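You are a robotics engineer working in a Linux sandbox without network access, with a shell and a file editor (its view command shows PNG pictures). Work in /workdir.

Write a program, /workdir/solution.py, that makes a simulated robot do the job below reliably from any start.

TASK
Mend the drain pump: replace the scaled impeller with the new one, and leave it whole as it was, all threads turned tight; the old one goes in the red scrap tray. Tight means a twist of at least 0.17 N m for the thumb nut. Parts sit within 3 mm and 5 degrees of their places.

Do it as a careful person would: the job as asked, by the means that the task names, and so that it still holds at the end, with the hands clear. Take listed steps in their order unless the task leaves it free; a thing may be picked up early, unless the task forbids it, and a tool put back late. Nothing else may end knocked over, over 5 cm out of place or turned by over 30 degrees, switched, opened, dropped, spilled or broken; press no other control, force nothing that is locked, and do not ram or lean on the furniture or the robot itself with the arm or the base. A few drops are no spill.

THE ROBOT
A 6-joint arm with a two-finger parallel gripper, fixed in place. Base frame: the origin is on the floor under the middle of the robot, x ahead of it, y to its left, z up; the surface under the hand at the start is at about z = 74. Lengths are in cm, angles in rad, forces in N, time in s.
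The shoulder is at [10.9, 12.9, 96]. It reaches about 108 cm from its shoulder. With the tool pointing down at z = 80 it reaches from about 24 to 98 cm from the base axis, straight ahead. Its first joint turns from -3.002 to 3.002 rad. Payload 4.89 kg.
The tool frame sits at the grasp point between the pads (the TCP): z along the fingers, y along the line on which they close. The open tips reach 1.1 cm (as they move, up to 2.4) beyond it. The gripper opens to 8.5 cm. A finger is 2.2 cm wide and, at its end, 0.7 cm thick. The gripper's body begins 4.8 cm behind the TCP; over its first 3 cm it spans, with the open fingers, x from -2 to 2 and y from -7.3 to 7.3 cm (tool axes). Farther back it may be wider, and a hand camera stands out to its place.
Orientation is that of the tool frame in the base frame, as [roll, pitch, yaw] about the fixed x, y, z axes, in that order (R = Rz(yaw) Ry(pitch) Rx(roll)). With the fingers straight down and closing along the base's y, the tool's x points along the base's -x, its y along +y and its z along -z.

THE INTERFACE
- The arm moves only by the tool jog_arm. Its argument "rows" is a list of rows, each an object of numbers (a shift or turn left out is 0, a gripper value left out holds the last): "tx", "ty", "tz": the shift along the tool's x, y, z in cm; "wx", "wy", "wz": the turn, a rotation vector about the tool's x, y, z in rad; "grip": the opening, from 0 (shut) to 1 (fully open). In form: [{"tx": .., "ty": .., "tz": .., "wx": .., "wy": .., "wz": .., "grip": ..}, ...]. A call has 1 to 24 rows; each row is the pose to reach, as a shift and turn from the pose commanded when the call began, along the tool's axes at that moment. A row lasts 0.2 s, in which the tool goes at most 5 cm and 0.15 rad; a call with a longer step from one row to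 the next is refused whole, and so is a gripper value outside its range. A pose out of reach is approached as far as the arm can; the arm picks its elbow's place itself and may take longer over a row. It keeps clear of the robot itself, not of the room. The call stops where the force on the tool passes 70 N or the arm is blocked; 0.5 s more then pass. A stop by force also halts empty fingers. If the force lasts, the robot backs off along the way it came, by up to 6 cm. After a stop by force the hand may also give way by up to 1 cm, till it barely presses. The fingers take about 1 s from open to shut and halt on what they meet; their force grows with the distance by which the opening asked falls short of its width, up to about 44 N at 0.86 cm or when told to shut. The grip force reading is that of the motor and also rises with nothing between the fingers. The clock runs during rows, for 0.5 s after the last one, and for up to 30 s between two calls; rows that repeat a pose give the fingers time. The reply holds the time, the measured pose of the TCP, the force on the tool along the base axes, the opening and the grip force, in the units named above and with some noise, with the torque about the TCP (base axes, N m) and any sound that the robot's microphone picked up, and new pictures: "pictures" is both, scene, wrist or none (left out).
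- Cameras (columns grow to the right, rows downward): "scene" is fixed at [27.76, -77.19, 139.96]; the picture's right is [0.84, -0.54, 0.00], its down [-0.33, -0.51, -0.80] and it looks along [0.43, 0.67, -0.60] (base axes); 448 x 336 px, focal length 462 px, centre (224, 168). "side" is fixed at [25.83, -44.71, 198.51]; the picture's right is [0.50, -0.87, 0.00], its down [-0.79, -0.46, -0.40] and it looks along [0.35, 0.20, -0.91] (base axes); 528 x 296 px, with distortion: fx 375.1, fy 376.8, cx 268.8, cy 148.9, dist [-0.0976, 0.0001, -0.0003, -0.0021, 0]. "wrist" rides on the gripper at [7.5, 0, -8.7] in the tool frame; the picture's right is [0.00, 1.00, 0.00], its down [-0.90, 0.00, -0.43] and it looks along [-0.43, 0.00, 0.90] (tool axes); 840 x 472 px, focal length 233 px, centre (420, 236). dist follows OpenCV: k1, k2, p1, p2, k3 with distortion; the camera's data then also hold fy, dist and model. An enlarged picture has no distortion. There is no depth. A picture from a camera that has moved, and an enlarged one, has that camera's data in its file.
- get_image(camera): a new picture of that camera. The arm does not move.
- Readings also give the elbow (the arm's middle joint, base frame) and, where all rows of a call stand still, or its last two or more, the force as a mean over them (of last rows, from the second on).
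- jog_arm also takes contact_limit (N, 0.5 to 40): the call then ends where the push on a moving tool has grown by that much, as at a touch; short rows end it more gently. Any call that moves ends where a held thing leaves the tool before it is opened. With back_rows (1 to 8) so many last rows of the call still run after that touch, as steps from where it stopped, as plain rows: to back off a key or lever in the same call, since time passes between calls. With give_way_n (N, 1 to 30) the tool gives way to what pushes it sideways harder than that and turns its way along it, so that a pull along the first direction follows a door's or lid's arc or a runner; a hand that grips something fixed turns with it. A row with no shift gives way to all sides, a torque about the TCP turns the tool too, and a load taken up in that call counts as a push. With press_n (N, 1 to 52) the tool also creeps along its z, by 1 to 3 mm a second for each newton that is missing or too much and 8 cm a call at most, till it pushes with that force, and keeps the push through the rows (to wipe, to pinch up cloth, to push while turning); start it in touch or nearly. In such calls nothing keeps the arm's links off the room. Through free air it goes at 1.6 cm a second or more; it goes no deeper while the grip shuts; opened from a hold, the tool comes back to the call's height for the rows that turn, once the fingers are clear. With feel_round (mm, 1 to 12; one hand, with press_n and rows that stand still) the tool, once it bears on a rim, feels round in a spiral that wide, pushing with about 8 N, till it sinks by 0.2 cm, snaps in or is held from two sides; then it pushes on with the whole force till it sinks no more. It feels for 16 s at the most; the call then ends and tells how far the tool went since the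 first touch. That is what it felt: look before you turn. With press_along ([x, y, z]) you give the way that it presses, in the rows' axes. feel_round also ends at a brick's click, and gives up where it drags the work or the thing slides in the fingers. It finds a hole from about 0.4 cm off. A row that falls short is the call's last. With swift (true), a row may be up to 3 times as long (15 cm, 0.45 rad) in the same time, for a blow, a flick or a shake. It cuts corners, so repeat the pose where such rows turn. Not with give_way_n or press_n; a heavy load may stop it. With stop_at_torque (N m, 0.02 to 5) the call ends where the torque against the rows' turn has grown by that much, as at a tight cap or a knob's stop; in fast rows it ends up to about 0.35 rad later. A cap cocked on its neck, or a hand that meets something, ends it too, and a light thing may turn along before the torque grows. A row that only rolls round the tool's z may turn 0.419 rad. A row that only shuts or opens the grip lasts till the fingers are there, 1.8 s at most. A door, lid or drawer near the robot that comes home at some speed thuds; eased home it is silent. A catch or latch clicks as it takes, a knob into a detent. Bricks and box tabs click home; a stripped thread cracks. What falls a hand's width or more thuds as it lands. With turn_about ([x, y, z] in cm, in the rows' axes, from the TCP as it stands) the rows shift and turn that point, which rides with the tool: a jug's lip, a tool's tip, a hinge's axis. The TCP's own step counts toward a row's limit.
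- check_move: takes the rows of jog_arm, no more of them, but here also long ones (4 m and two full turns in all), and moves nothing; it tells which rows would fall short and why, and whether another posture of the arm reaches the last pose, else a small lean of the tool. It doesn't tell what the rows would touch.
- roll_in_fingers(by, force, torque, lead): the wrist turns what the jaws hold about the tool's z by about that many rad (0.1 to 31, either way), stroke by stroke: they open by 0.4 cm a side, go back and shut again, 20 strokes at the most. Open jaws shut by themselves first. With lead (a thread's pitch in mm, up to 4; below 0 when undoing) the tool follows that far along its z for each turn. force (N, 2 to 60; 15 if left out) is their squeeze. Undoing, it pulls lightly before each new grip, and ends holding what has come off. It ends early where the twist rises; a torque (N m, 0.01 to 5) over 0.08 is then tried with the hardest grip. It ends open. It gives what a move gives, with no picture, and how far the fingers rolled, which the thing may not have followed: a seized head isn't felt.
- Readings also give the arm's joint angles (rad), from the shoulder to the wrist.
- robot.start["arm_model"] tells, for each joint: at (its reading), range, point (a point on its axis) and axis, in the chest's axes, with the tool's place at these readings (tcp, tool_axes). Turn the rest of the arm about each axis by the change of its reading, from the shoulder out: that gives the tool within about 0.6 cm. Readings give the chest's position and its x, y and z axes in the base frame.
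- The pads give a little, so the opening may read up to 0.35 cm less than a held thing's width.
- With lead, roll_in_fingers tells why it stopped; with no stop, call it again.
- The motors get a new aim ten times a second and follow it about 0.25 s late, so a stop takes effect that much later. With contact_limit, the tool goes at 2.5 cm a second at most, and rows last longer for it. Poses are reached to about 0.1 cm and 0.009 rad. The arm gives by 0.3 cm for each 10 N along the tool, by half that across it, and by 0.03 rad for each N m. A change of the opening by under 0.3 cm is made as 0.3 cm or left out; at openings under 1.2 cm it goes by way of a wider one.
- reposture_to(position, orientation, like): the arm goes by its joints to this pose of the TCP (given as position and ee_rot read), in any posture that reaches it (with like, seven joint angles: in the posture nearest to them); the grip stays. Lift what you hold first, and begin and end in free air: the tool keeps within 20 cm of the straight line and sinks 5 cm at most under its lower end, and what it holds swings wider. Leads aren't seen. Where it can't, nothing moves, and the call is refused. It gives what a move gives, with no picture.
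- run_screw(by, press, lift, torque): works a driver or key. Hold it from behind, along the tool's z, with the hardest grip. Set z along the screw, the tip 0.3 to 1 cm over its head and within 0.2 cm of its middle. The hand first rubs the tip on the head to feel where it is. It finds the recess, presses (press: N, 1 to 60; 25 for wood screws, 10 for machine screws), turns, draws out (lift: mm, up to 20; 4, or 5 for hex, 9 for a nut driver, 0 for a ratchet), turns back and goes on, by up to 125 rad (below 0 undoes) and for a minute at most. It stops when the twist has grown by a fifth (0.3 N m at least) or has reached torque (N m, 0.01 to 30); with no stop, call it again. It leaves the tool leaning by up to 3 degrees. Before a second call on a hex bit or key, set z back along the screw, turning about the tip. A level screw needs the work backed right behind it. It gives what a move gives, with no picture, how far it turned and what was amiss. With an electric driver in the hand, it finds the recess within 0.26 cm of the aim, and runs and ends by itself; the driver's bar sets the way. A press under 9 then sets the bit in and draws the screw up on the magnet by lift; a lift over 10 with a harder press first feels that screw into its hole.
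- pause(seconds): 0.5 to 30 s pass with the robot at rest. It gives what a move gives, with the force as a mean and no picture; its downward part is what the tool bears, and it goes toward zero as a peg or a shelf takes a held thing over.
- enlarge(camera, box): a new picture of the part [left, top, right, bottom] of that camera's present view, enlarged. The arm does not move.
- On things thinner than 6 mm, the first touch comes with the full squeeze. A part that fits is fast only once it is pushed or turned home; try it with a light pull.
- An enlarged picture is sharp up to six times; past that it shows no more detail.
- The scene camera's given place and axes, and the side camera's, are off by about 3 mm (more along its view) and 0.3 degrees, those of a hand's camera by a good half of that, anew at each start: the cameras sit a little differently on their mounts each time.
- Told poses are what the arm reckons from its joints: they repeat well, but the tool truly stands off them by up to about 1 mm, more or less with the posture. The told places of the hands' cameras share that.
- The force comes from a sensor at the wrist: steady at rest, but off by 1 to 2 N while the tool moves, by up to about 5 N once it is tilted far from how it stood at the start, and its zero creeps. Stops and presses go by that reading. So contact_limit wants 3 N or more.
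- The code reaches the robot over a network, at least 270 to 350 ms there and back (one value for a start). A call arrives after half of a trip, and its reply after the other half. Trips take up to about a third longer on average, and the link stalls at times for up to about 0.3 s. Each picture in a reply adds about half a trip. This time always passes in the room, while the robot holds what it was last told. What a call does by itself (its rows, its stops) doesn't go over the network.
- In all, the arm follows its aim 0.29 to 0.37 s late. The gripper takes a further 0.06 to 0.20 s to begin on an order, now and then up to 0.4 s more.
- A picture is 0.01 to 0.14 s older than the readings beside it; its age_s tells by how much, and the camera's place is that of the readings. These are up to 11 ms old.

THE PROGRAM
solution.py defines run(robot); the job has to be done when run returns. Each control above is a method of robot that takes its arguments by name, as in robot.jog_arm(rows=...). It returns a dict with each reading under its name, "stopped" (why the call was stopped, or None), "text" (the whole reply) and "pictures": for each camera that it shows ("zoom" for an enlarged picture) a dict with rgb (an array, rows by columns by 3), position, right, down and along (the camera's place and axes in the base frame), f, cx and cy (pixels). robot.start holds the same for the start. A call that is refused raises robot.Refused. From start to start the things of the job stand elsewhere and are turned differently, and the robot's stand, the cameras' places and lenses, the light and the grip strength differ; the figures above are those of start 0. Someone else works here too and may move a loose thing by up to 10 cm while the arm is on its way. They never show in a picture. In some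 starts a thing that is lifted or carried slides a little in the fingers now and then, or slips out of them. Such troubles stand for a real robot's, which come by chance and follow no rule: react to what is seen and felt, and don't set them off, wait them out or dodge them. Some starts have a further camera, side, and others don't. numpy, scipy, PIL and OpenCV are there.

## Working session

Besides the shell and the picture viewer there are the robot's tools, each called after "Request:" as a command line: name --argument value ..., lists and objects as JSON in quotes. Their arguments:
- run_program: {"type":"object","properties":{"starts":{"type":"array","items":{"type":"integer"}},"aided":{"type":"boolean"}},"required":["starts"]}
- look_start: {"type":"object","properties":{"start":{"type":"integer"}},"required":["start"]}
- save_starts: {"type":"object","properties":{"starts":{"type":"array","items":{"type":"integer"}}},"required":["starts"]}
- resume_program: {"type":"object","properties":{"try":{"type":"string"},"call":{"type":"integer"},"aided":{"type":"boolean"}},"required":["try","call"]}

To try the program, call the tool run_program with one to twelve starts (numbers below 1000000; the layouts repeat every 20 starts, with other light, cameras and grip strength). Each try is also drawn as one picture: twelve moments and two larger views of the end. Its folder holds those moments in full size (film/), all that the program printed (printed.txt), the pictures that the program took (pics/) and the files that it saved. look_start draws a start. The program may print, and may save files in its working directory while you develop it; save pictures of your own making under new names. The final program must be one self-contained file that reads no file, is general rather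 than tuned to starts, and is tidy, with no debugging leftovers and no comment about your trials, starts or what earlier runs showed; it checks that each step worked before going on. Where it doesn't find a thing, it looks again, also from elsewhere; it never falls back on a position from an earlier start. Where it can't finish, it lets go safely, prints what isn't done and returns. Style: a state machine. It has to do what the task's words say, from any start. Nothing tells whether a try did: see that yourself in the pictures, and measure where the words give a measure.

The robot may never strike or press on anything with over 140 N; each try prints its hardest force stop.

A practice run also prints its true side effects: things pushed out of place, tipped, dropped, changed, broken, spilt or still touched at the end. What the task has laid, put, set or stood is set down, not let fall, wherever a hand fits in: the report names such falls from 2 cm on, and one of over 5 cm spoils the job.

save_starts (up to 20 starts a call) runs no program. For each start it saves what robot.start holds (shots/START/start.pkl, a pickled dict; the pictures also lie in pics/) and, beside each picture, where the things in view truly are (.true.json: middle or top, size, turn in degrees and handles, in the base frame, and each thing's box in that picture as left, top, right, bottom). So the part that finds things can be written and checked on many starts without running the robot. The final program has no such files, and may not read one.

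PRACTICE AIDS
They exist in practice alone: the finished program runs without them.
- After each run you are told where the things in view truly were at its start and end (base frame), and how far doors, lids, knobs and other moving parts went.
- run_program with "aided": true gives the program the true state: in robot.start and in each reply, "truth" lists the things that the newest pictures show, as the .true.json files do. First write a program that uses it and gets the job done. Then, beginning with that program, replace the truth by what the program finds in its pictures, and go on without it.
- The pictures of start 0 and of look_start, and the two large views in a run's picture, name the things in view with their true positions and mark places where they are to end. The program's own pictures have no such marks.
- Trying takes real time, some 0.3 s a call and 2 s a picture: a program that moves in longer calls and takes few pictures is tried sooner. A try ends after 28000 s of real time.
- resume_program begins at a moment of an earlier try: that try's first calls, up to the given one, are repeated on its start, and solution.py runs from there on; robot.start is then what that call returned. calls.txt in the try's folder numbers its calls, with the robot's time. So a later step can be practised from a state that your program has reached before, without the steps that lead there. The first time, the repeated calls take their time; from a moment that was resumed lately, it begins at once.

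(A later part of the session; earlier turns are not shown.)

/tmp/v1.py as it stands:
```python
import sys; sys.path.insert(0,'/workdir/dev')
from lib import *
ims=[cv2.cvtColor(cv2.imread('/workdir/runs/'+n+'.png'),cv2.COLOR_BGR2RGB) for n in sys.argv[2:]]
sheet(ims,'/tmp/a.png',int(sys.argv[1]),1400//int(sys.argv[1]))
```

Request:
run_program --starts '[212,213,214,215,216,217,218,219,5320,7341,9162,12483]' --aided false

```text
start 212: the program ran to its end; ended at 1055 s after 550 calls; force stops 0; side effects: none; picture: runs/035_start212/film.png
truly, at the start (base frame, cm): new impeller middle [52.5, -50.8, 75.2], turned -110.0 degrees; pump housing middle [66.1, -34.0, 83.0], turned -90.0 degrees; thumb nut middle [67.3, -28.8, 82.8], turned -90.0 degrees; thumb nut middle [67.3, -39.2, 82.8], turned -90.0 degrees; scaled impeller middle [67.3, -34.0, 81.5], turned -90.0 degrees; scrap tray top [68.3, -17.0, 74.4], turned -90.0 degrees; red scrap tray middle [68.3, -17.0, 75.5], turned -90.0 degrees
truly, at the end (base frame, cm): new impeller middle [67.3, -34.0, 81.5], turned -90.0 degrees; pump housing middle [66.2, -34.0, 83.0], turned -90.0 degrees; thumb nut middle [67.3, -28.8, 82.8], turned -5.0 degrees; thumb nut middle [67.3, -39.2, 82.8], turned 12.0 degrees; scaled impeller middle [68.3, -17.2, 75.6], turned -90.0 degrees; scrap tray top [68.3, -17.0, 74.4], turned -90.0 degrees; drain pump leaflet middle [87.0, -29.8, 87.3], turned -97.0 degrees; red scrap tray middle [68.3, -17.0, 75.5], turned -90.0 degrees; rubber diaphragm middle [65.9, -64.2, 75.1], turned 90.0 degrees; rubber diaphragm middle [70.5, -64.2, 75.1], turned 90.0 degrees; rubber diaphragm middle [61.3, -64.2, 75.1], turned 90.0 degrees; flow limiter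 middle [75.8, -64.2, 75.6], turned 90.0 degrees; brass hose union middle [81.0, -64.2, 77.2], turned 90.0 degrees; grey seal tray middle [70.8, -67.2, 74.7], turned -90.0 degrees; steel plunger middle [68.3, -70.8, 76.1], turned 90.0 degrees; steel plunger middle [63.3, -70.8, 76.1], turned 90.0 degrees
fit the new impeller: the fingers have not shut on the new impeller alone
The pump is mended.

start 213: the program ran to its end; ended at 975 s after 492 calls; force stops 0; side effects: none; picture: runs/035_start213/film.png
truly, at the start (base frame, cm): new impeller middle [61.8, 25.9, 75.2], turned 164.0 degrees; pump housing middle [56.1, 41.0, 83.0], turned -90.0 degrees; thumb nut middle [57.3, 46.2, 82.8], turned -90.0 degrees; thumb nut middle [57.3, 35.8, 82.8], turned -90.0 degrees; scaled impeller middle [57.3, 41.0, 81.5], turned -90.0 degrees; scrap tray top [58.3, 58.0, 74.4], turned -90.0 degrees; red scrap tray middle [58.3, 58.0, 75.5], turned -90.0 degrees
truly, at the end (base frame, cm): new impeller middle [57.3, 41.0, 81.5], turned -180.0 degrees; pump housing middle [56.1, 41.0, 83.0], turned -90.0 degrees; thumb nut middle [57.3, 46.2, 82.8], turned -65.0 degrees; thumb nut middle [57.3, 35.8, 82.8], turned -56.0 degrees; scaled impeller middle [58.2, 58.0, 75.6], turned -90.0 degrees; scrap tray top [58.3, 58.0, 74.4], turned -90.0 degrees; drain pump leaflet middle [80.8, 40.6, 87.3], turned -92.0 degrees; red scrap tray middle [58.3, 58.0, 75.5], turned -90.0 degrees; rubber diaphragm middle [55.9, 10.8, 75.1], turned 90.0 degrees; rubber diaphragm middle [60.5, 10.8, 75.1], turned 90.0 degrees; rubber diaphragm middle [51.3, 10.8, 75.1], turned 90.0 degrees; flow limiter middle [65.8, 10.8, 75.6], turned 90.0 degrees; brass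 hose union middle [71.0, 10.8, 77.2], turned 90.0 degrees; grey seal tray middle [60.8, 7.8, 74.7], turned -90.0 degrees; steel plunger middle [58.3, 4.2, 76.1], turned 90.0 degrees; steel plunger middle [53.3, 4.2, 76.1], turned 90.0 degrees
The pump is mended.

start 214: the program ran to its end; ended at 1020 s after 526 calls; force stops 0; side effects: none; picture: runs/035_start214/film.png
truly, at the start (base frame, cm): new impeller middle [58.1, 27.5, 75.2], turned -169.0 degrees; pump housing middle [56.1, 41.0, 83.0], turned -90.0 degrees; thumb nut middle [57.3, 46.2, 82.8], turned -90.0 degrees; thumb nut middle [57.3, 35.8, 82.8], turned -90.0 degrees; scrap tray top [56.0, 54.7, 74.4], turned -170.0 degrees
truly, at the end (base frame, cm): new impeller middle [57.3, 41.0, 81.5], turned -179.0 degrees; pump housing middle [56.1, 41.0, 83.0], turned -90.0 degrees; thumb nut middle [57.3, 46.2, 82.8], turned -65.0 degrees; thumb nut middle [57.3, 35.8, 82.8], turned -55.0 degrees; scaled impeller middle [56.1, 54.6, 75.6], turned -90.0 degrees; scrap tray top [56.0, 54.7, 74.4], turned -170.0 degrees; red scrap tray middle [56.0, 54.7, 75.5], turned -170.0 degrees; drain pump leaflet middle [79.7, 53.5, 87.3], turned -80.0 degrees; rubber diaphragm middle [55.9, 10.8, 75.1], turned 90.0 degrees; rubber diaphragm middle [60.5, 10.8, 75.1], turned 90.0 degrees; rubber diaphragm middle [51.3, 10.8, 75.1], turned 90.0 degrees; flow limiter middle [65.8, 10.8, 75.6], turned 90.0 degrees; brass hose union middle [71.0, 10.8, 77.2], turned 90.0 degrees; grey seal tray middle [60.8, 7.8, 74.7], turned -90.0 degrees; steel plunger middle [58.3, 4.2, 76.1], turned 90.0 degrees; steel plunger middle [53.3, 4.2, 76.1], turned 90.0 degrees
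fit the new impeller: the new impeller is not where it was
The pump is mended.

start 215: the program ran to its end; ended at 1018 s after 547 calls; force stops 0; side effects: none; picture: runs/035_start215/film.png
truly, at the start (base frame, cm): new impeller middle [72.1, 32.4, 75.2], turned -62.0 degrees; pump housing middle [56.1, 51.0, 83.0], turned -90.0 degrees; thumb nut middle [57.3, 56.2, 82.8], turned -90.0 degrees; thumb nut middle [57.3, 45.8, 82.8], turned -90.0 degrees; scrap tray top [53.5, 65.0, 74.4], turned 26.0 degrees; steel plunger middle [53.3, 14.2, 76.1], turned 90.0 degrees; steel plunger middle [58.3, 14.2, 76.1], turned 90.0 degrees; steel plunger middle [63.3, 14.2, 76.1], turned 90.0 degrees; clamp bar middle [72.1, -5.0, 75.6], turned -90.0 degrees; rubber diaphragm middle [51.3, 20.8, 75.1], turned 90.0 degrees; rubber diaphragm middle [55.9, 20.8, 75.1], turned 90.0 degrees; grey seal tray middle [60.8, 17.8, 74.7], turned -90.0 degrees; bar rest middle [72.1, -5.0, 74.7], turned -90.0 degrees; rubber diaphragm middle [60.5, 20.8, 75.1], turned 90.0 degrees; mesh strainer middle [70.3, 14.2, 75.4], turned 90.0 degrees
truly, at the end (base frame, cm): new impeller middle [57.3, 51.0, 81.5], turned -91.0 degrees; pump housing middle [56.1, 51.0, 83.0], turned -90.0 degrees; thumb nut middle [57.3, 56.2, 82.8], turned -71.0 degrees; thumb nut middle [57.3, 45.8, 82.8], turned 42.0 degrees; scaled impeller middle [53.7, 64.8, 75.6], turned -91.0 degrees; scrap tray top [53.5, 65.0, 74.4], turned 26.0 degrees; red scrap tray middle [53.5, 65.0, 75.5], turned 26.0 degrees; drain pump leaflet middle [86.0, 59.8, 87.3], turned -96.0 degrees; rubber diaphragm middle [55.9, 20.8, 75.1], turned 90.0 degrees; rubber diaphragm middle [60.5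, 20.8, 75.1], turned 90.0 degrees; rubber diaphragm middle [51.3, 20.8, 75.1], turned 90.0 degrees; flow limiter middle [65.8, 20.8, 75.6], turned 90.0 degrees; brass hose union middle [71.0, 20.8, 77.2], turned 90.0 degrees; grey seal tray middle [60.8, 17.8, 74.7], turned -90.0 degrees; steel plunger middle [58.3, 14.2, 76.1], turned 90.0 degrees; steel plunger middle [53.3, 14.2, 76.1], turned 90.0 degrees
take off the right thumb nut: the move was stopped: stopped in row 9: the held thing left the tool; the commanded pose is now the measured one
The pump is mended.

start 216: the program ran to its end; ended at 950 s after 492 calls; force stops 0; side effects: none; picture: runs/035_start216/film.png
truly, at the start (base frame, cm): new impeller middle [54.9, -37.3, 75.2], turned -132.0 degrees; pump housing middle [66.1, -34.0, 83.0], turned -90.0 degrees; thumb nut middle [67.3, -28.8, 82.8], turned -90.0 degrees; thumb nut middle [67.3, -39.2, 82.8], turned -90.0 degrees; scrap tray top [68.3, -17.0, 74.4], turned -90.0 degrees
truly, at the end (base frame, cm): new impeller middle [67.3, -34.0, 81.5], turned -90.0 degrees; pump housing middle [66.1, -34.0, 83.0], turned -90.0 degrees; thumb nut middle [67.3, -28.8, 82.8], turned 5.0 degrees; thumb nut middle [67.3, -39.2, 82.8], turned 6.0 degrees; scaled impeller middle [68.2, -17.1, 75.6], turned -89.0 degrees; scrap tray top [68.3, -17.0, 74.4], turned -90.0 degrees; drain pump leaflet middle [88.1, -25.8, 87.3], turned -102.0 degrees; red scrap tray middle [68.3, -17.0, 75.5], turned -90.0 degrees; rubber diaphragm middle [65.9, -64.2, 75.1], turned 90.0 degrees; rubber diaphragm middle [70.5, -64.2, 75.1], turned 90.0 degrees; rubber diaphragm middle [61.3, -64.2, 75.1], turned 90.0 degrees; flow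 limiter middle [75.8, -64.2, 75.6], turned 90.0 degrees; brass hose union middle [81.0, -64.2, 77.2], turned 90.0 degrees; grey seal tray middle [70.8, -67.2, 74.7], turned -90.0 degrees; steel plunger middle [68.3, -70.8, 76.1], turned 90.0 degrees; steel plunger middle [63.3, -70.8, 76.1], turned 90.0 degrees
The pump is mended.

start 217: the program ran to its end; ended at 1134 s after 549 calls; force stops 0; side effects: none; picture: runs/035_start217/film.png
truly, at the start (base frame, cm): new impeller middle [44.1, -27.1, 75.2], turned -94.0 degrees; pump housing middle [56.1, -29.0, 83.0], turned -90.0 degrees; thumb nut middle [57.3, -23.8, 82.8], turned -90.0 degrees; thumb nut middle [57.3, -34.2, 82.8], turned -90.0 degrees; scaled impeller middle [57.3, -29.0, 81.5], turned -90.0 degrees; scrap tray top [58.3, -12.0, 74.4], turned -90.0 degrees
truly, at the end (base frame, cm): new impeller middle [57.3, -29.0, 81.5], turned -92.0 degrees; pump housing middle [56.1, -28.9, 83.0], turned -90.0 degrees; thumb nut middle [57.3, -23.8, 82.8], turned 6.0 degrees; thumb nut middle [57.3, -34.2, 82.8], turned 14.0 degrees; scaled impeller middle [58.2, -12.0, 75.6], turned -90.0 degrees; scrap tray top [58.3, -12.0, 74.4], turned -90.0 degrees; drain pump leaflet middle [79.7, -26.1, 87.3], turned -75.0 degrees; red scrap tray middle [58.3, -12.0, 75.5], turned -90.0 degrees; rubber diaphragm middle [55.9, -59.2, 75.1], turned 90.0 degrees; rubber diaphragm middle [60.5, -59.2, 75.1], turned 90.0 degrees; rubber diaphragm middle [51.3, -59.2, 75.1], turned 90.0 degrees; flow limiter middle [65.8, -59.2, 75.6], turned 90.0 degrees; brass hose union middle [71.0, -59.2, 77.2], turned 90.0 degrees; grey seal tray middle [60.8, -62.2, 74.7], turned -90.0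 degrees; steel plunger middle [58.3, -65.8, 76.1], turned 90.0 degrees; steel plunger middle [53.3, -65.8, 76.1], turned 90.0 degrees
The pump is mended.

start 218: the program ran to its end; ended at 948 s after 493 calls; force stops 0; side effects: none; picture: runs/035_start218/film.png
truly, at the start (base frame, cm): new impeller middle [44.3, -24.2, 75.2], turned 52.0 degrees; pump housing middle [56.1, -29.0, 83.0], turned -90.0 degrees; thumb nut middle [57.3, -23.8, 82.8], turned -90.0 degrees; thumb nut middle [57.3, -34.2, 82.8], turned -90.0 degrees; scaled impeller middle [57.3, -29.0, 81.5], turned -90.0 degrees; scrap tray top [58.3, -12.0, 74.4], turned -90.0 degrees; red scrap tray middle [58.3, -12.0, 75.5], turned -90.0 degrees; drain pump leaflet middle [82.1, -30.9, 87.3], turned -92.0 degrees; rubber diaphragm middle [51.3, -59.2, 75.1], turned 90.0 degrees; rubber diaphragm middle [55.9, -59.2, 75.1], turned 90.0 degrees; rubber diaphragm middle [60.5, -59.2, 75.1], turned 90.0 degrees; flow limiter middle [65.8, -59.2, 75.6], turned 90.0 degrees
truly, at the end (base frame, cm): new impeller middle [57.3, -29.0, 81.5], turned 90.0 degrees; pump housing middle [56.1, -29.0, 83.0], turned -90.0 degrees; thumb nut middle [57.3, -23.8, 82.8], turned 6.0 degrees; thumb nut middle [57.3, -34.2, 82.8], turned -4.0 degrees; scaled impeller middle [58.2, -12.0, 75.6], turned -91.0 degrees; scrap tray top [58.3, -12.0, 74.4], turned -90.0 degrees; drain pump leaflet middle [82.1, -30.9, 87.3], turned -92.0 degrees; red scrap tray middle [58.3, -12.0, 75.5], turned -90.0 degrees; rubber diaphragm middle [55.9, -59.2, 75.1], turned 90.0 degrees; rubber diaphragm middle [60.5, -59.2, 75.1], turned 90.0 degrees; rubber diaphragm middle [51.3, -59.2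, 75.1], turned 90.0 degrees; flow limiter middle [65.8, -59.2, 75.6], turned 90.0 degrees; brass hose union middle [71.0, -59.2, 77.2], turned 90.0 degrees; grey seal tray middle [60.8, -62.2, 74.7], turned -90.0 degrees; steel plunger middle [58.3, -65.8, 76.1], turned 90.0 degrees; steel plunger middle [53.3, -65.8, 76.1], turned 90.0 degrees
The pump is mended.

start 219: the program ran to its end; ended at 990 s after 510 calls; force stops 0; side effects: none; picture: runs/035_start219/film.png
truly, at the start (base frame, cm): new impeller middle [32.1, 83.3, 75.2], turned -42.0 degrees; pump housing middle [17.8, 75.7, 83.0], turned -45.0 degrees; thumb nut middle [14.9, 80.3, 82.8], turned -45.0 degrees; thumb nut middle [22.3, 72.9, 82.8], turned -45.0 degrees; scrap tray top [9.3, 86.8, 74.4], turned 24.0 degrees
truly, at the end (base frame, cm): new impeller middle [18.6, 76.6, 81.5], turned -46.0 degrees; pump housing middle [17.7, 75.8, 83.0], turned -45.0 degrees; thumb nut middle [14.9, 80.3, 82.8], turned -20.0 degrees; thumb nut middle [22.3, 72.9, 82.8], turned -8.0 degrees; scaled impeller middle [9.3, 86.8, 75.6], turned -44.0 degrees; scrap tray top [9.3, 86.8, 74.4], turned 24.0 degrees; red scrap tray middle [9.3, 86.8, 75.5], turned 24.0 degrees; drain pump leaflet middle [40.7, 96.3, 87.3], turned -46.0 degrees; rubber diaphragm middle [39.0, 54.2, 75.1], turned 135.0 degrees; rubber diaphragm middle [42.2, 57.5, 75.1], turned 135.0 degrees; rubber diaphragm middle [35.7, 51.0, 75.1], turned 135.0 degrees; flow limiter middle [46.0, 61.2, 75.6], turned 135.0 degrees; brass hose union middle [49.6, 64.9, 77.2], turned 135.0 degrees; grey seal tray middle [44.5, 55.6, 74.7], turned -45.0 degrees; steel plunger middle [45.3, 51.3, 76.1],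 turned 135.0 degrees; steel plunger middle [41.8, 47.7, 76.1], turned 135.0 degrees
The pump is mended.

start 5320: the program ran to its end; ended at 1321 s after 672 calls; force stops 0; side effects: none; picture: runs/035_start5320/film.png
truly, at the start (base frame, cm): new impeller middle [74.8, -41.8, 75.2], turned 56.0 degrees; pump housing middle [66.1, -29.0, 83.0], turned -90.0 degrees; thumb nut middle [67.3, -23.8, 82.8], turned -90.0 degrees; thumb nut middle [67.3, -34.2, 82.8], turned -90.0 degrees; scaled impeller middle [67.3, -29.0, 81.5], turned -90.0 degrees; scrap tray top [68.3, -12.0, 74.4], turned -90.0 degrees
truly, at the end (base frame, cm): new impeller middle [67.3, -29.0, 81.5], turned 89.0 degrees; pump housing middle [66.2, -29.1, 83.0], turned -90.0 degrees; thumb nut middle [67.3, -23.8, 82.8], turned 0.0 degrees; thumb nut middle [67.3, -34.2, 82.8], turned 7.0 degrees; scaled impeller middle [68.3, -12.1, 75.6], turned -91.0 degrees; scrap tray top [68.3, -12.0, 74.4], turned -90.0 degrees; red scrap tray middle [68.3, -12.0, 75.5], turned -90.0 degrees; drain pump leaflet middle [93.9, -22.0, 87.3], turned -96.0 degrees; rubber diaphragm middle [65.9, -59.2, 75.1], turned 90.0 degrees; rubber diaphragm middle [70.5, -59.2, 75.1], turned 90.0 degrees; rubber diaphragm middle [61.3, -59.2, 75.1], turned 90.0 degrees; flow limiter middle [75.8, -59.2, 75.6], turned 90.0 degrees; brass hose union middle [81.0, -59.2, 77.2], turned 90.0 degrees; grey seal tray middle [70.8, -62.2, 74.7], turned -90.0 degrees; steel plunger middle [68.3, -65.8, 76.1], turned 90.0 degrees; steel plunger middle [63.3, -65.8, 76.1], turned 90.0 degrees
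lift off the housing: the move was stopped: stopped in row 9: the held thing left the tool; the commanded pose is now the measured one
screw on the left thumb nut: the thumb nut is not where it was
The pump is mended.

start 7341: the program ran to its end; ended at 947 s after 492 calls; force stops 0; side effects: none; picture: runs/035_start7341/film.png
truly, at the start (base frame, cm): new impeller middle [31.4, 42.0, 75.2], turned -160.0 degrees; pump housing middle [19.0, 51.1, 83.0], turned 0.0 degrees; thumb nut middle [13.8, 52.3, 82.8], turned 0.0 degrees; thumb nut middle [24.2, 52.3, 82.8], turned 0.0 degrees; scaled impeller middle [19.0, 52.3, 81.5], turned 0.0 degrees; scrap tray top [4.1, 50.9, 74.4], turned -99.0 degrees; red scrap tray middle [4.1, 50.9, 75.5], turned -99.0 degrees; drain pump leaflet middle [7.7, 71.7, 87.3], turned 4.0 degrees
truly, at the end (base frame, cm): new impeller middle [19.0, 52.3, 81.5], turned 180.0 degrees; pump housing middle [19.0, 51.1, 83.0], turned 0.0 degrees; thumb nut middle [13.8, 52.3, 82.8], turned 79.0 degrees; thumb nut middle [24.2, 52.3, 82.8], turned 88.0 degrees; scaled impeller middle [4.1, 51.0, 75.6], turned -1.0 degrees; scrap tray top [4.1, 50.9, 74.4], turned -99.0 degrees; drain pump leaflet middle [7.7, 71.7, 87.3], turned 4.0 degrees; red scrap tray middle [4.1, 50.9, 75.5], turned -99.0 degrees; rubber diaphragm middle [49.2, 50.9, 75.1], turned 180.0 degrees; rubber diaphragm middle [49.2, 55.5, 75.1], turned 180.0 degrees; rubber diaphragm middle [49.2, 46.3, 75.1], turned 180.0 degrees; flow limiter middle [49.2, 60.8, 75.6], turned 180.0 degrees; brass hose union middle [49.2, 66.0, 77.2], turned 180.0 degrees; grey seal tray middle [52.2, 55.8, 74.7], turned 0.0 degrees; steel plunger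 middle [55.8, 53.3, 76.1], turned 180.0 degrees; steel plunger middle [55.8, 48.3, 76.1], turned 180.0 degrees
The pump is mended.

start 9162: the program ran to its end; ended at 955 s after 496 calls; force stops 0; side effects: none; picture: runs/035_start9162/film.png
truly, at the start (base frame, cm): new impeller middle [32.5, 45.1, 75.2], turned -154.0 degrees; pump housing middle [19.0, 51.1, 83.0], turned 0.0 degrees; thumb nut middle [13.8, 52.3, 82.8], turned 0.0 degrees; thumb nut middle [24.2, 52.3, 82.8], turned 0.0 degrees; scrap tray top [2.0, 53.3, 74.4], turned 0.0 degrees; red scrap tray middle [2.0, 53.3, 75.5], turned 0.0 degrees; drain pump leaflet middle [5.6, 75.7, 87.3], turned -10.0 degrees
truly, at the end (base frame, cm): new impeller middle [19.1, 52.3, 81.5], turned 180.0 degrees; pump housing middle [19.0, 51.1, 83.0], turned 0.0 degrees; thumb nut middle [13.8, 52.3, 82.8], turned 78.0 degrees; thumb nut middle [24.2, 52.3, 82.8], turned 89.0 degrees; scaled impeller middle [2.1, 53.3, 75.6], turned -1.0 degrees; scrap tray top [2.0, 53.3, 74.4], turned 0.0 degrees; red scrap tray middle [2.0, 53.3, 75.5], turned 0.0 degrees; drain pump leaflet middle [5.6, 75.7, 87.3], turned -10.0 degrees; rubber diaphragm middle [49.2, 50.9, 75.1], turned 180.0 degrees; rubber diaphragm middle [49.2, 55.5, 75.1], turned 180.0 degrees; rubber diaphragm middle [49.2, 46.3, 75.1], turned 180.0 degrees; flow limiter middle [49.2, 60.8, 75.6], turned 180.0 degrees; brass hose union middle [49.2, 66.0, 77.2], turned 180.0 degrees; grey seal tray middle [52.2, 55.8, 74.7], turned 0.0 degrees; steel plunger middle [55.8, 53.3, 76.1], turned 180.0 degrees; steel plunger middle [55.8, 48.3, 76.1], turned 180.0 degrees
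The pump is mended.

start 12483: the program ran to its end; ended at 1105 s after 601 calls; force stops 0; side effects: none; picture: runs/035_start12483/film.png
truly, at the start (base frame, cm): new impeller middle [53.5, -48.4, 75.2], turned 169.0 degrees; pump housing middle [56.1, -29.0, 83.0], turned -90.0 degrees; thumb nut middle [57.3, -23.8, 82.8], turned -90.0 degrees; thumb nut middle [57.3, -34.2, 82.8], turned -90.0 degrees; scrap tray top [55.9, -14.3, 74.4], turned 112.0 degrees; red scrap tray middle [55.9, -14.3, 75.5], turned 112.0 degrees
truly, at the end (base frame, cm): new impeller middle [57.3, -29.0, 81.5], turned 180.0 degrees; pump housing middle [56.1, -29.0, 83.0], turned -90.0 degrees; thumb nut middle [57.3, -23.8, 82.8], turned 75.0 degrees; thumb nut middle [57.3, -34.2, 82.8], turned 14.0 degrees; scaled impeller middle [55.9, -14.4, 75.6], turned -89.0 degrees; scrap tray top [55.9, -14.3, 74.4], turned 112.0 degrees; red scrap tray middle [55.9, -14.3, 75.5], turned 112.0 degrees; drain pump leaflet middle [78.0, -17.3, 87.3], turned -93.0 degrees; rubber diaphragm middle [55.9, -59.2, 75.1], turned 90.0 degrees; rubber diaphragm middle [60.5, -59.2, 75.1], turned 90.0 degrees; rubber diaphragm middle [51.3, -59.2, 75.1], turned 90.0 degrees; flow limiter middle [65.8, -59.2, 75.6], turned 90.0 degrees; brass hose union middle [71.0, -59.2, 77.2], turned 90.0 degrees; grey seal tray middle [60.8, -62.2, 74.7], turned -90.0 degrees; steel plunger middle [58.3, -65.8, 76.1], turned 90.0 degrees; steel plunger middle [53.3, -65.8, 76.1], turned 90.0 degrees
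screw on the left thumb nut: the fingers have not shut on the thumb nut alone
The pump is mended.
```

```bash
cd /workdir; for r in runs/035_start*; do echo "$r roll_in=$(grep -c roll_in $r/calls.txt) zooms=$(ls $r/pics | grep -c zoom.png) wrists=$(ls $r/pics | grep -c wrist.png)"; done; for s in 212 214 215 217 5320 12483; do echo "== $s"; ls runs/035_start$s/pics | grep png | sed 's/_zoom.png/z/; s/_wrist.png/w/; s/_scene.png/S/; s/_side.png/D/' | tr '\n' ' '; echo; done
```

```text
runs/035_start12483 roll_in=2 zooms=53 wrists=37
runs/035_start212 roll_in=2 zooms=50 wrists=34
runs/035_start213 roll_in=2 zooms=37 wrists=31
runs/035_start214 roll_in=2 zooms=44 wrists=34
runs/035_start215 roll_in=2 zooms=41 wrists=34
runs/035_start216 roll_in=2 zooms=37 wrists=31
runs/035_start217 roll_in=2 zooms=55 wrists=31
runs/035_start218 roll_in=2 zooms=37 wrists=31
runs/035_start219 roll_in=2 zooms=37 wrists=31
runs/035_start5320 roll_in=2 zooms=59 wrists=43
runs/035_start7341 roll_in=2 zooms=37 wrists=31
runs/035_start9162 roll_in=2 zooms=38 wrists=31
== 212
000S 000D 000w 001w 002S 006w 009z 012z 015z 017z 019z 024w 028w 032w 036z 039z 043z 047z 093z 103z 108w 111w 114w 117z 159z 169z 173w 176w 179w 184z 200z 210z 214w 217w 221w 225z 238w 242z 252z 256w 259w 262w 267z 285w 288w 291w 294z 297z 300z 304z 307z 310z 314z 317z 320z 323z 327z 330z 334z 351z 363z 370z 374w 377w 380w 383z 388z 403z 415z 419w 422w 425w 429z 444z 454z 490z 494w 497w 500w 504z 520z 528z 565z 594w 597w 600w 602z 
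== 214
000S 000D 000w 001w 002S 005w 008z 011z 014z 016z 019z 023w 027w 031w 035z 038z 042z 046z 093z 103z 108w 111w 115w 117z 162z 172z 176w 180w 183w 187z 203z 213z 217w 221w 224w 228z 241w 245z 255z 259w 262w 265w 270z 277w 280w 283w 287z 290z 293z 296z 299z 303z 307z 323z 333z 339z 343w 346w 349w 352z 357z 372z 384z 388w 391w 394w 399z 410z 421z 458z 462w 465w 468w 473z 485z 495z 535z 569w 572w 575w 577z 
== 215
000S 000D 000w 001w 002S 005w 008z 012z 014z 017z 019z 024w 028w 031w 036z 039z 043z 047z 109w 112w 116w 119z 123z 126z 137z 154z 164z 168w 172w 175w 177z 219z 228z 233w 236w 239w 243z 259z 266z 270w 273w 276w 280z 296w 301z 310z 314w 317w 321w 325z 341z 352z 362z 366w 369w 372w 374z 379z 395z 407z 411w 414w 417w 421z 436z 443z 484z 488w 491w 494w 498z 514z 523z 558z 591w 594w 598w 600z 
== 217
000S 000D 000w 001w 002S 007w 009z 013z 015z 018z 020z 025w 029w 032w 037z 040z 044z 048z 097z 106z 110w 114w 117w 119z 161z 167z 171w 175w 178w 182z 199z 208z 213w 216w 219w 223z 236w 240z 250z 254w 257w 261w 265z 281z 293z 300z 304w 308w 311w 314z 317z 320z 324z 327z 330z 334z 337z 340z 344z 347z 350z 354z 357z 360z 364z 367z 370z 373z 378z 394z 406z 410w 413w 416w 420z 436z 446z 486z 490w 494w 497w 501z 515z 526z 565z 596w 599w 602w 604z 
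== 5320
000S 000D 000w 001w 002S 007w 009z 013z 015z 018z 020z 025w 029w 032w 037z 040z 044z 048z 093z 104z 108w 112w 115w 118z 162z 171z 175w 178w 181w 186z 205w 209w 212w 215z 218z 222z 234z 251z 264w 267w 270w 274z 277z 280z 285z 301z 307z 311w 314w 317w 322z 331w 335z 345z 349w 352w 355w 359z 375z 386z 395z 399w 402w 405w 408z 413z 425z 437z 441w 444w 447w 451z 467z 477z 514z 519w 522w 525w 529z 536w 539w 542w 545z 548z 552z 555z 558z 561z 564z 567z 571z 591z 604z 614z 618w 621w 624w 628z 643z 654z 690z 720w 723w 727w 729z 
== 12483
000S 000D 000w 001w 002S 005w 008z 011z 014z 016z 018z 024w 027w 031w 035z 038z 042z 046z 089z 099z 104w 107w 110w 113z 157z 167z 171w 174w 178w 182z 198z 208z 212w 215w 219w 223z 239w 243z 250z 254w 257w 260w 264z 280z 292z 302z 306w 309w 312w 314z 320z 334z 346z 350w 353w 356w 361z 376z 387z 424z 429w 432w 435w 439z 457w 460w 463w 466z 469z 472z 476z 479z 482z 485z 488z 491z 495z 498z 501z 523z 537z 546z 550w 553w 556w 561z 575z 585z 625z 646w 649w 652w 654z 
```

View /workdir/runs/035_start5320/film.png

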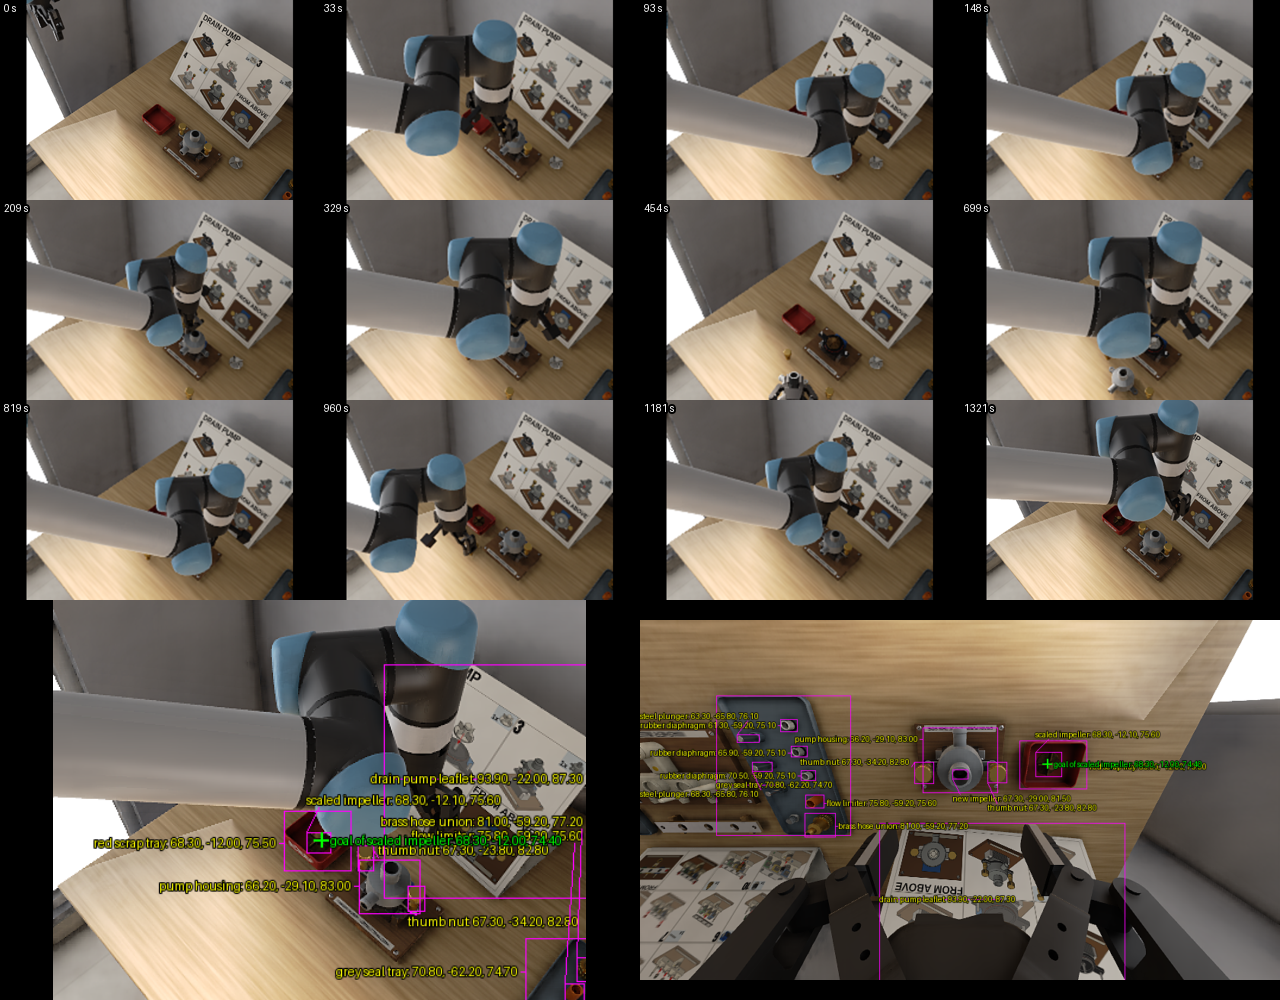

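```bash
cd /workdir && P=035_start; python3 /tmp/v1.py 3 ${P}212/pics/259_wrist ${P}212/pics/267_zoom ${P}212/pics/288_wrist  ${P}214/pics/262_wrist ${P}214/pics/270_zoom ${P}214/pics/280_wrist ${P}217/pics/257_wrist ${P}217/pics/308_wrist ${P}217/pics/370_zoom ${P}12483/pics/432_wrist ${P}12483/pics/439_zoom ${P}12483/pics/460_wrist ${P}215/pics/112_wrist ${P}5320/pics/209_wrist ${P}5320/pics/539_wrist
```

```text
(no output)
```

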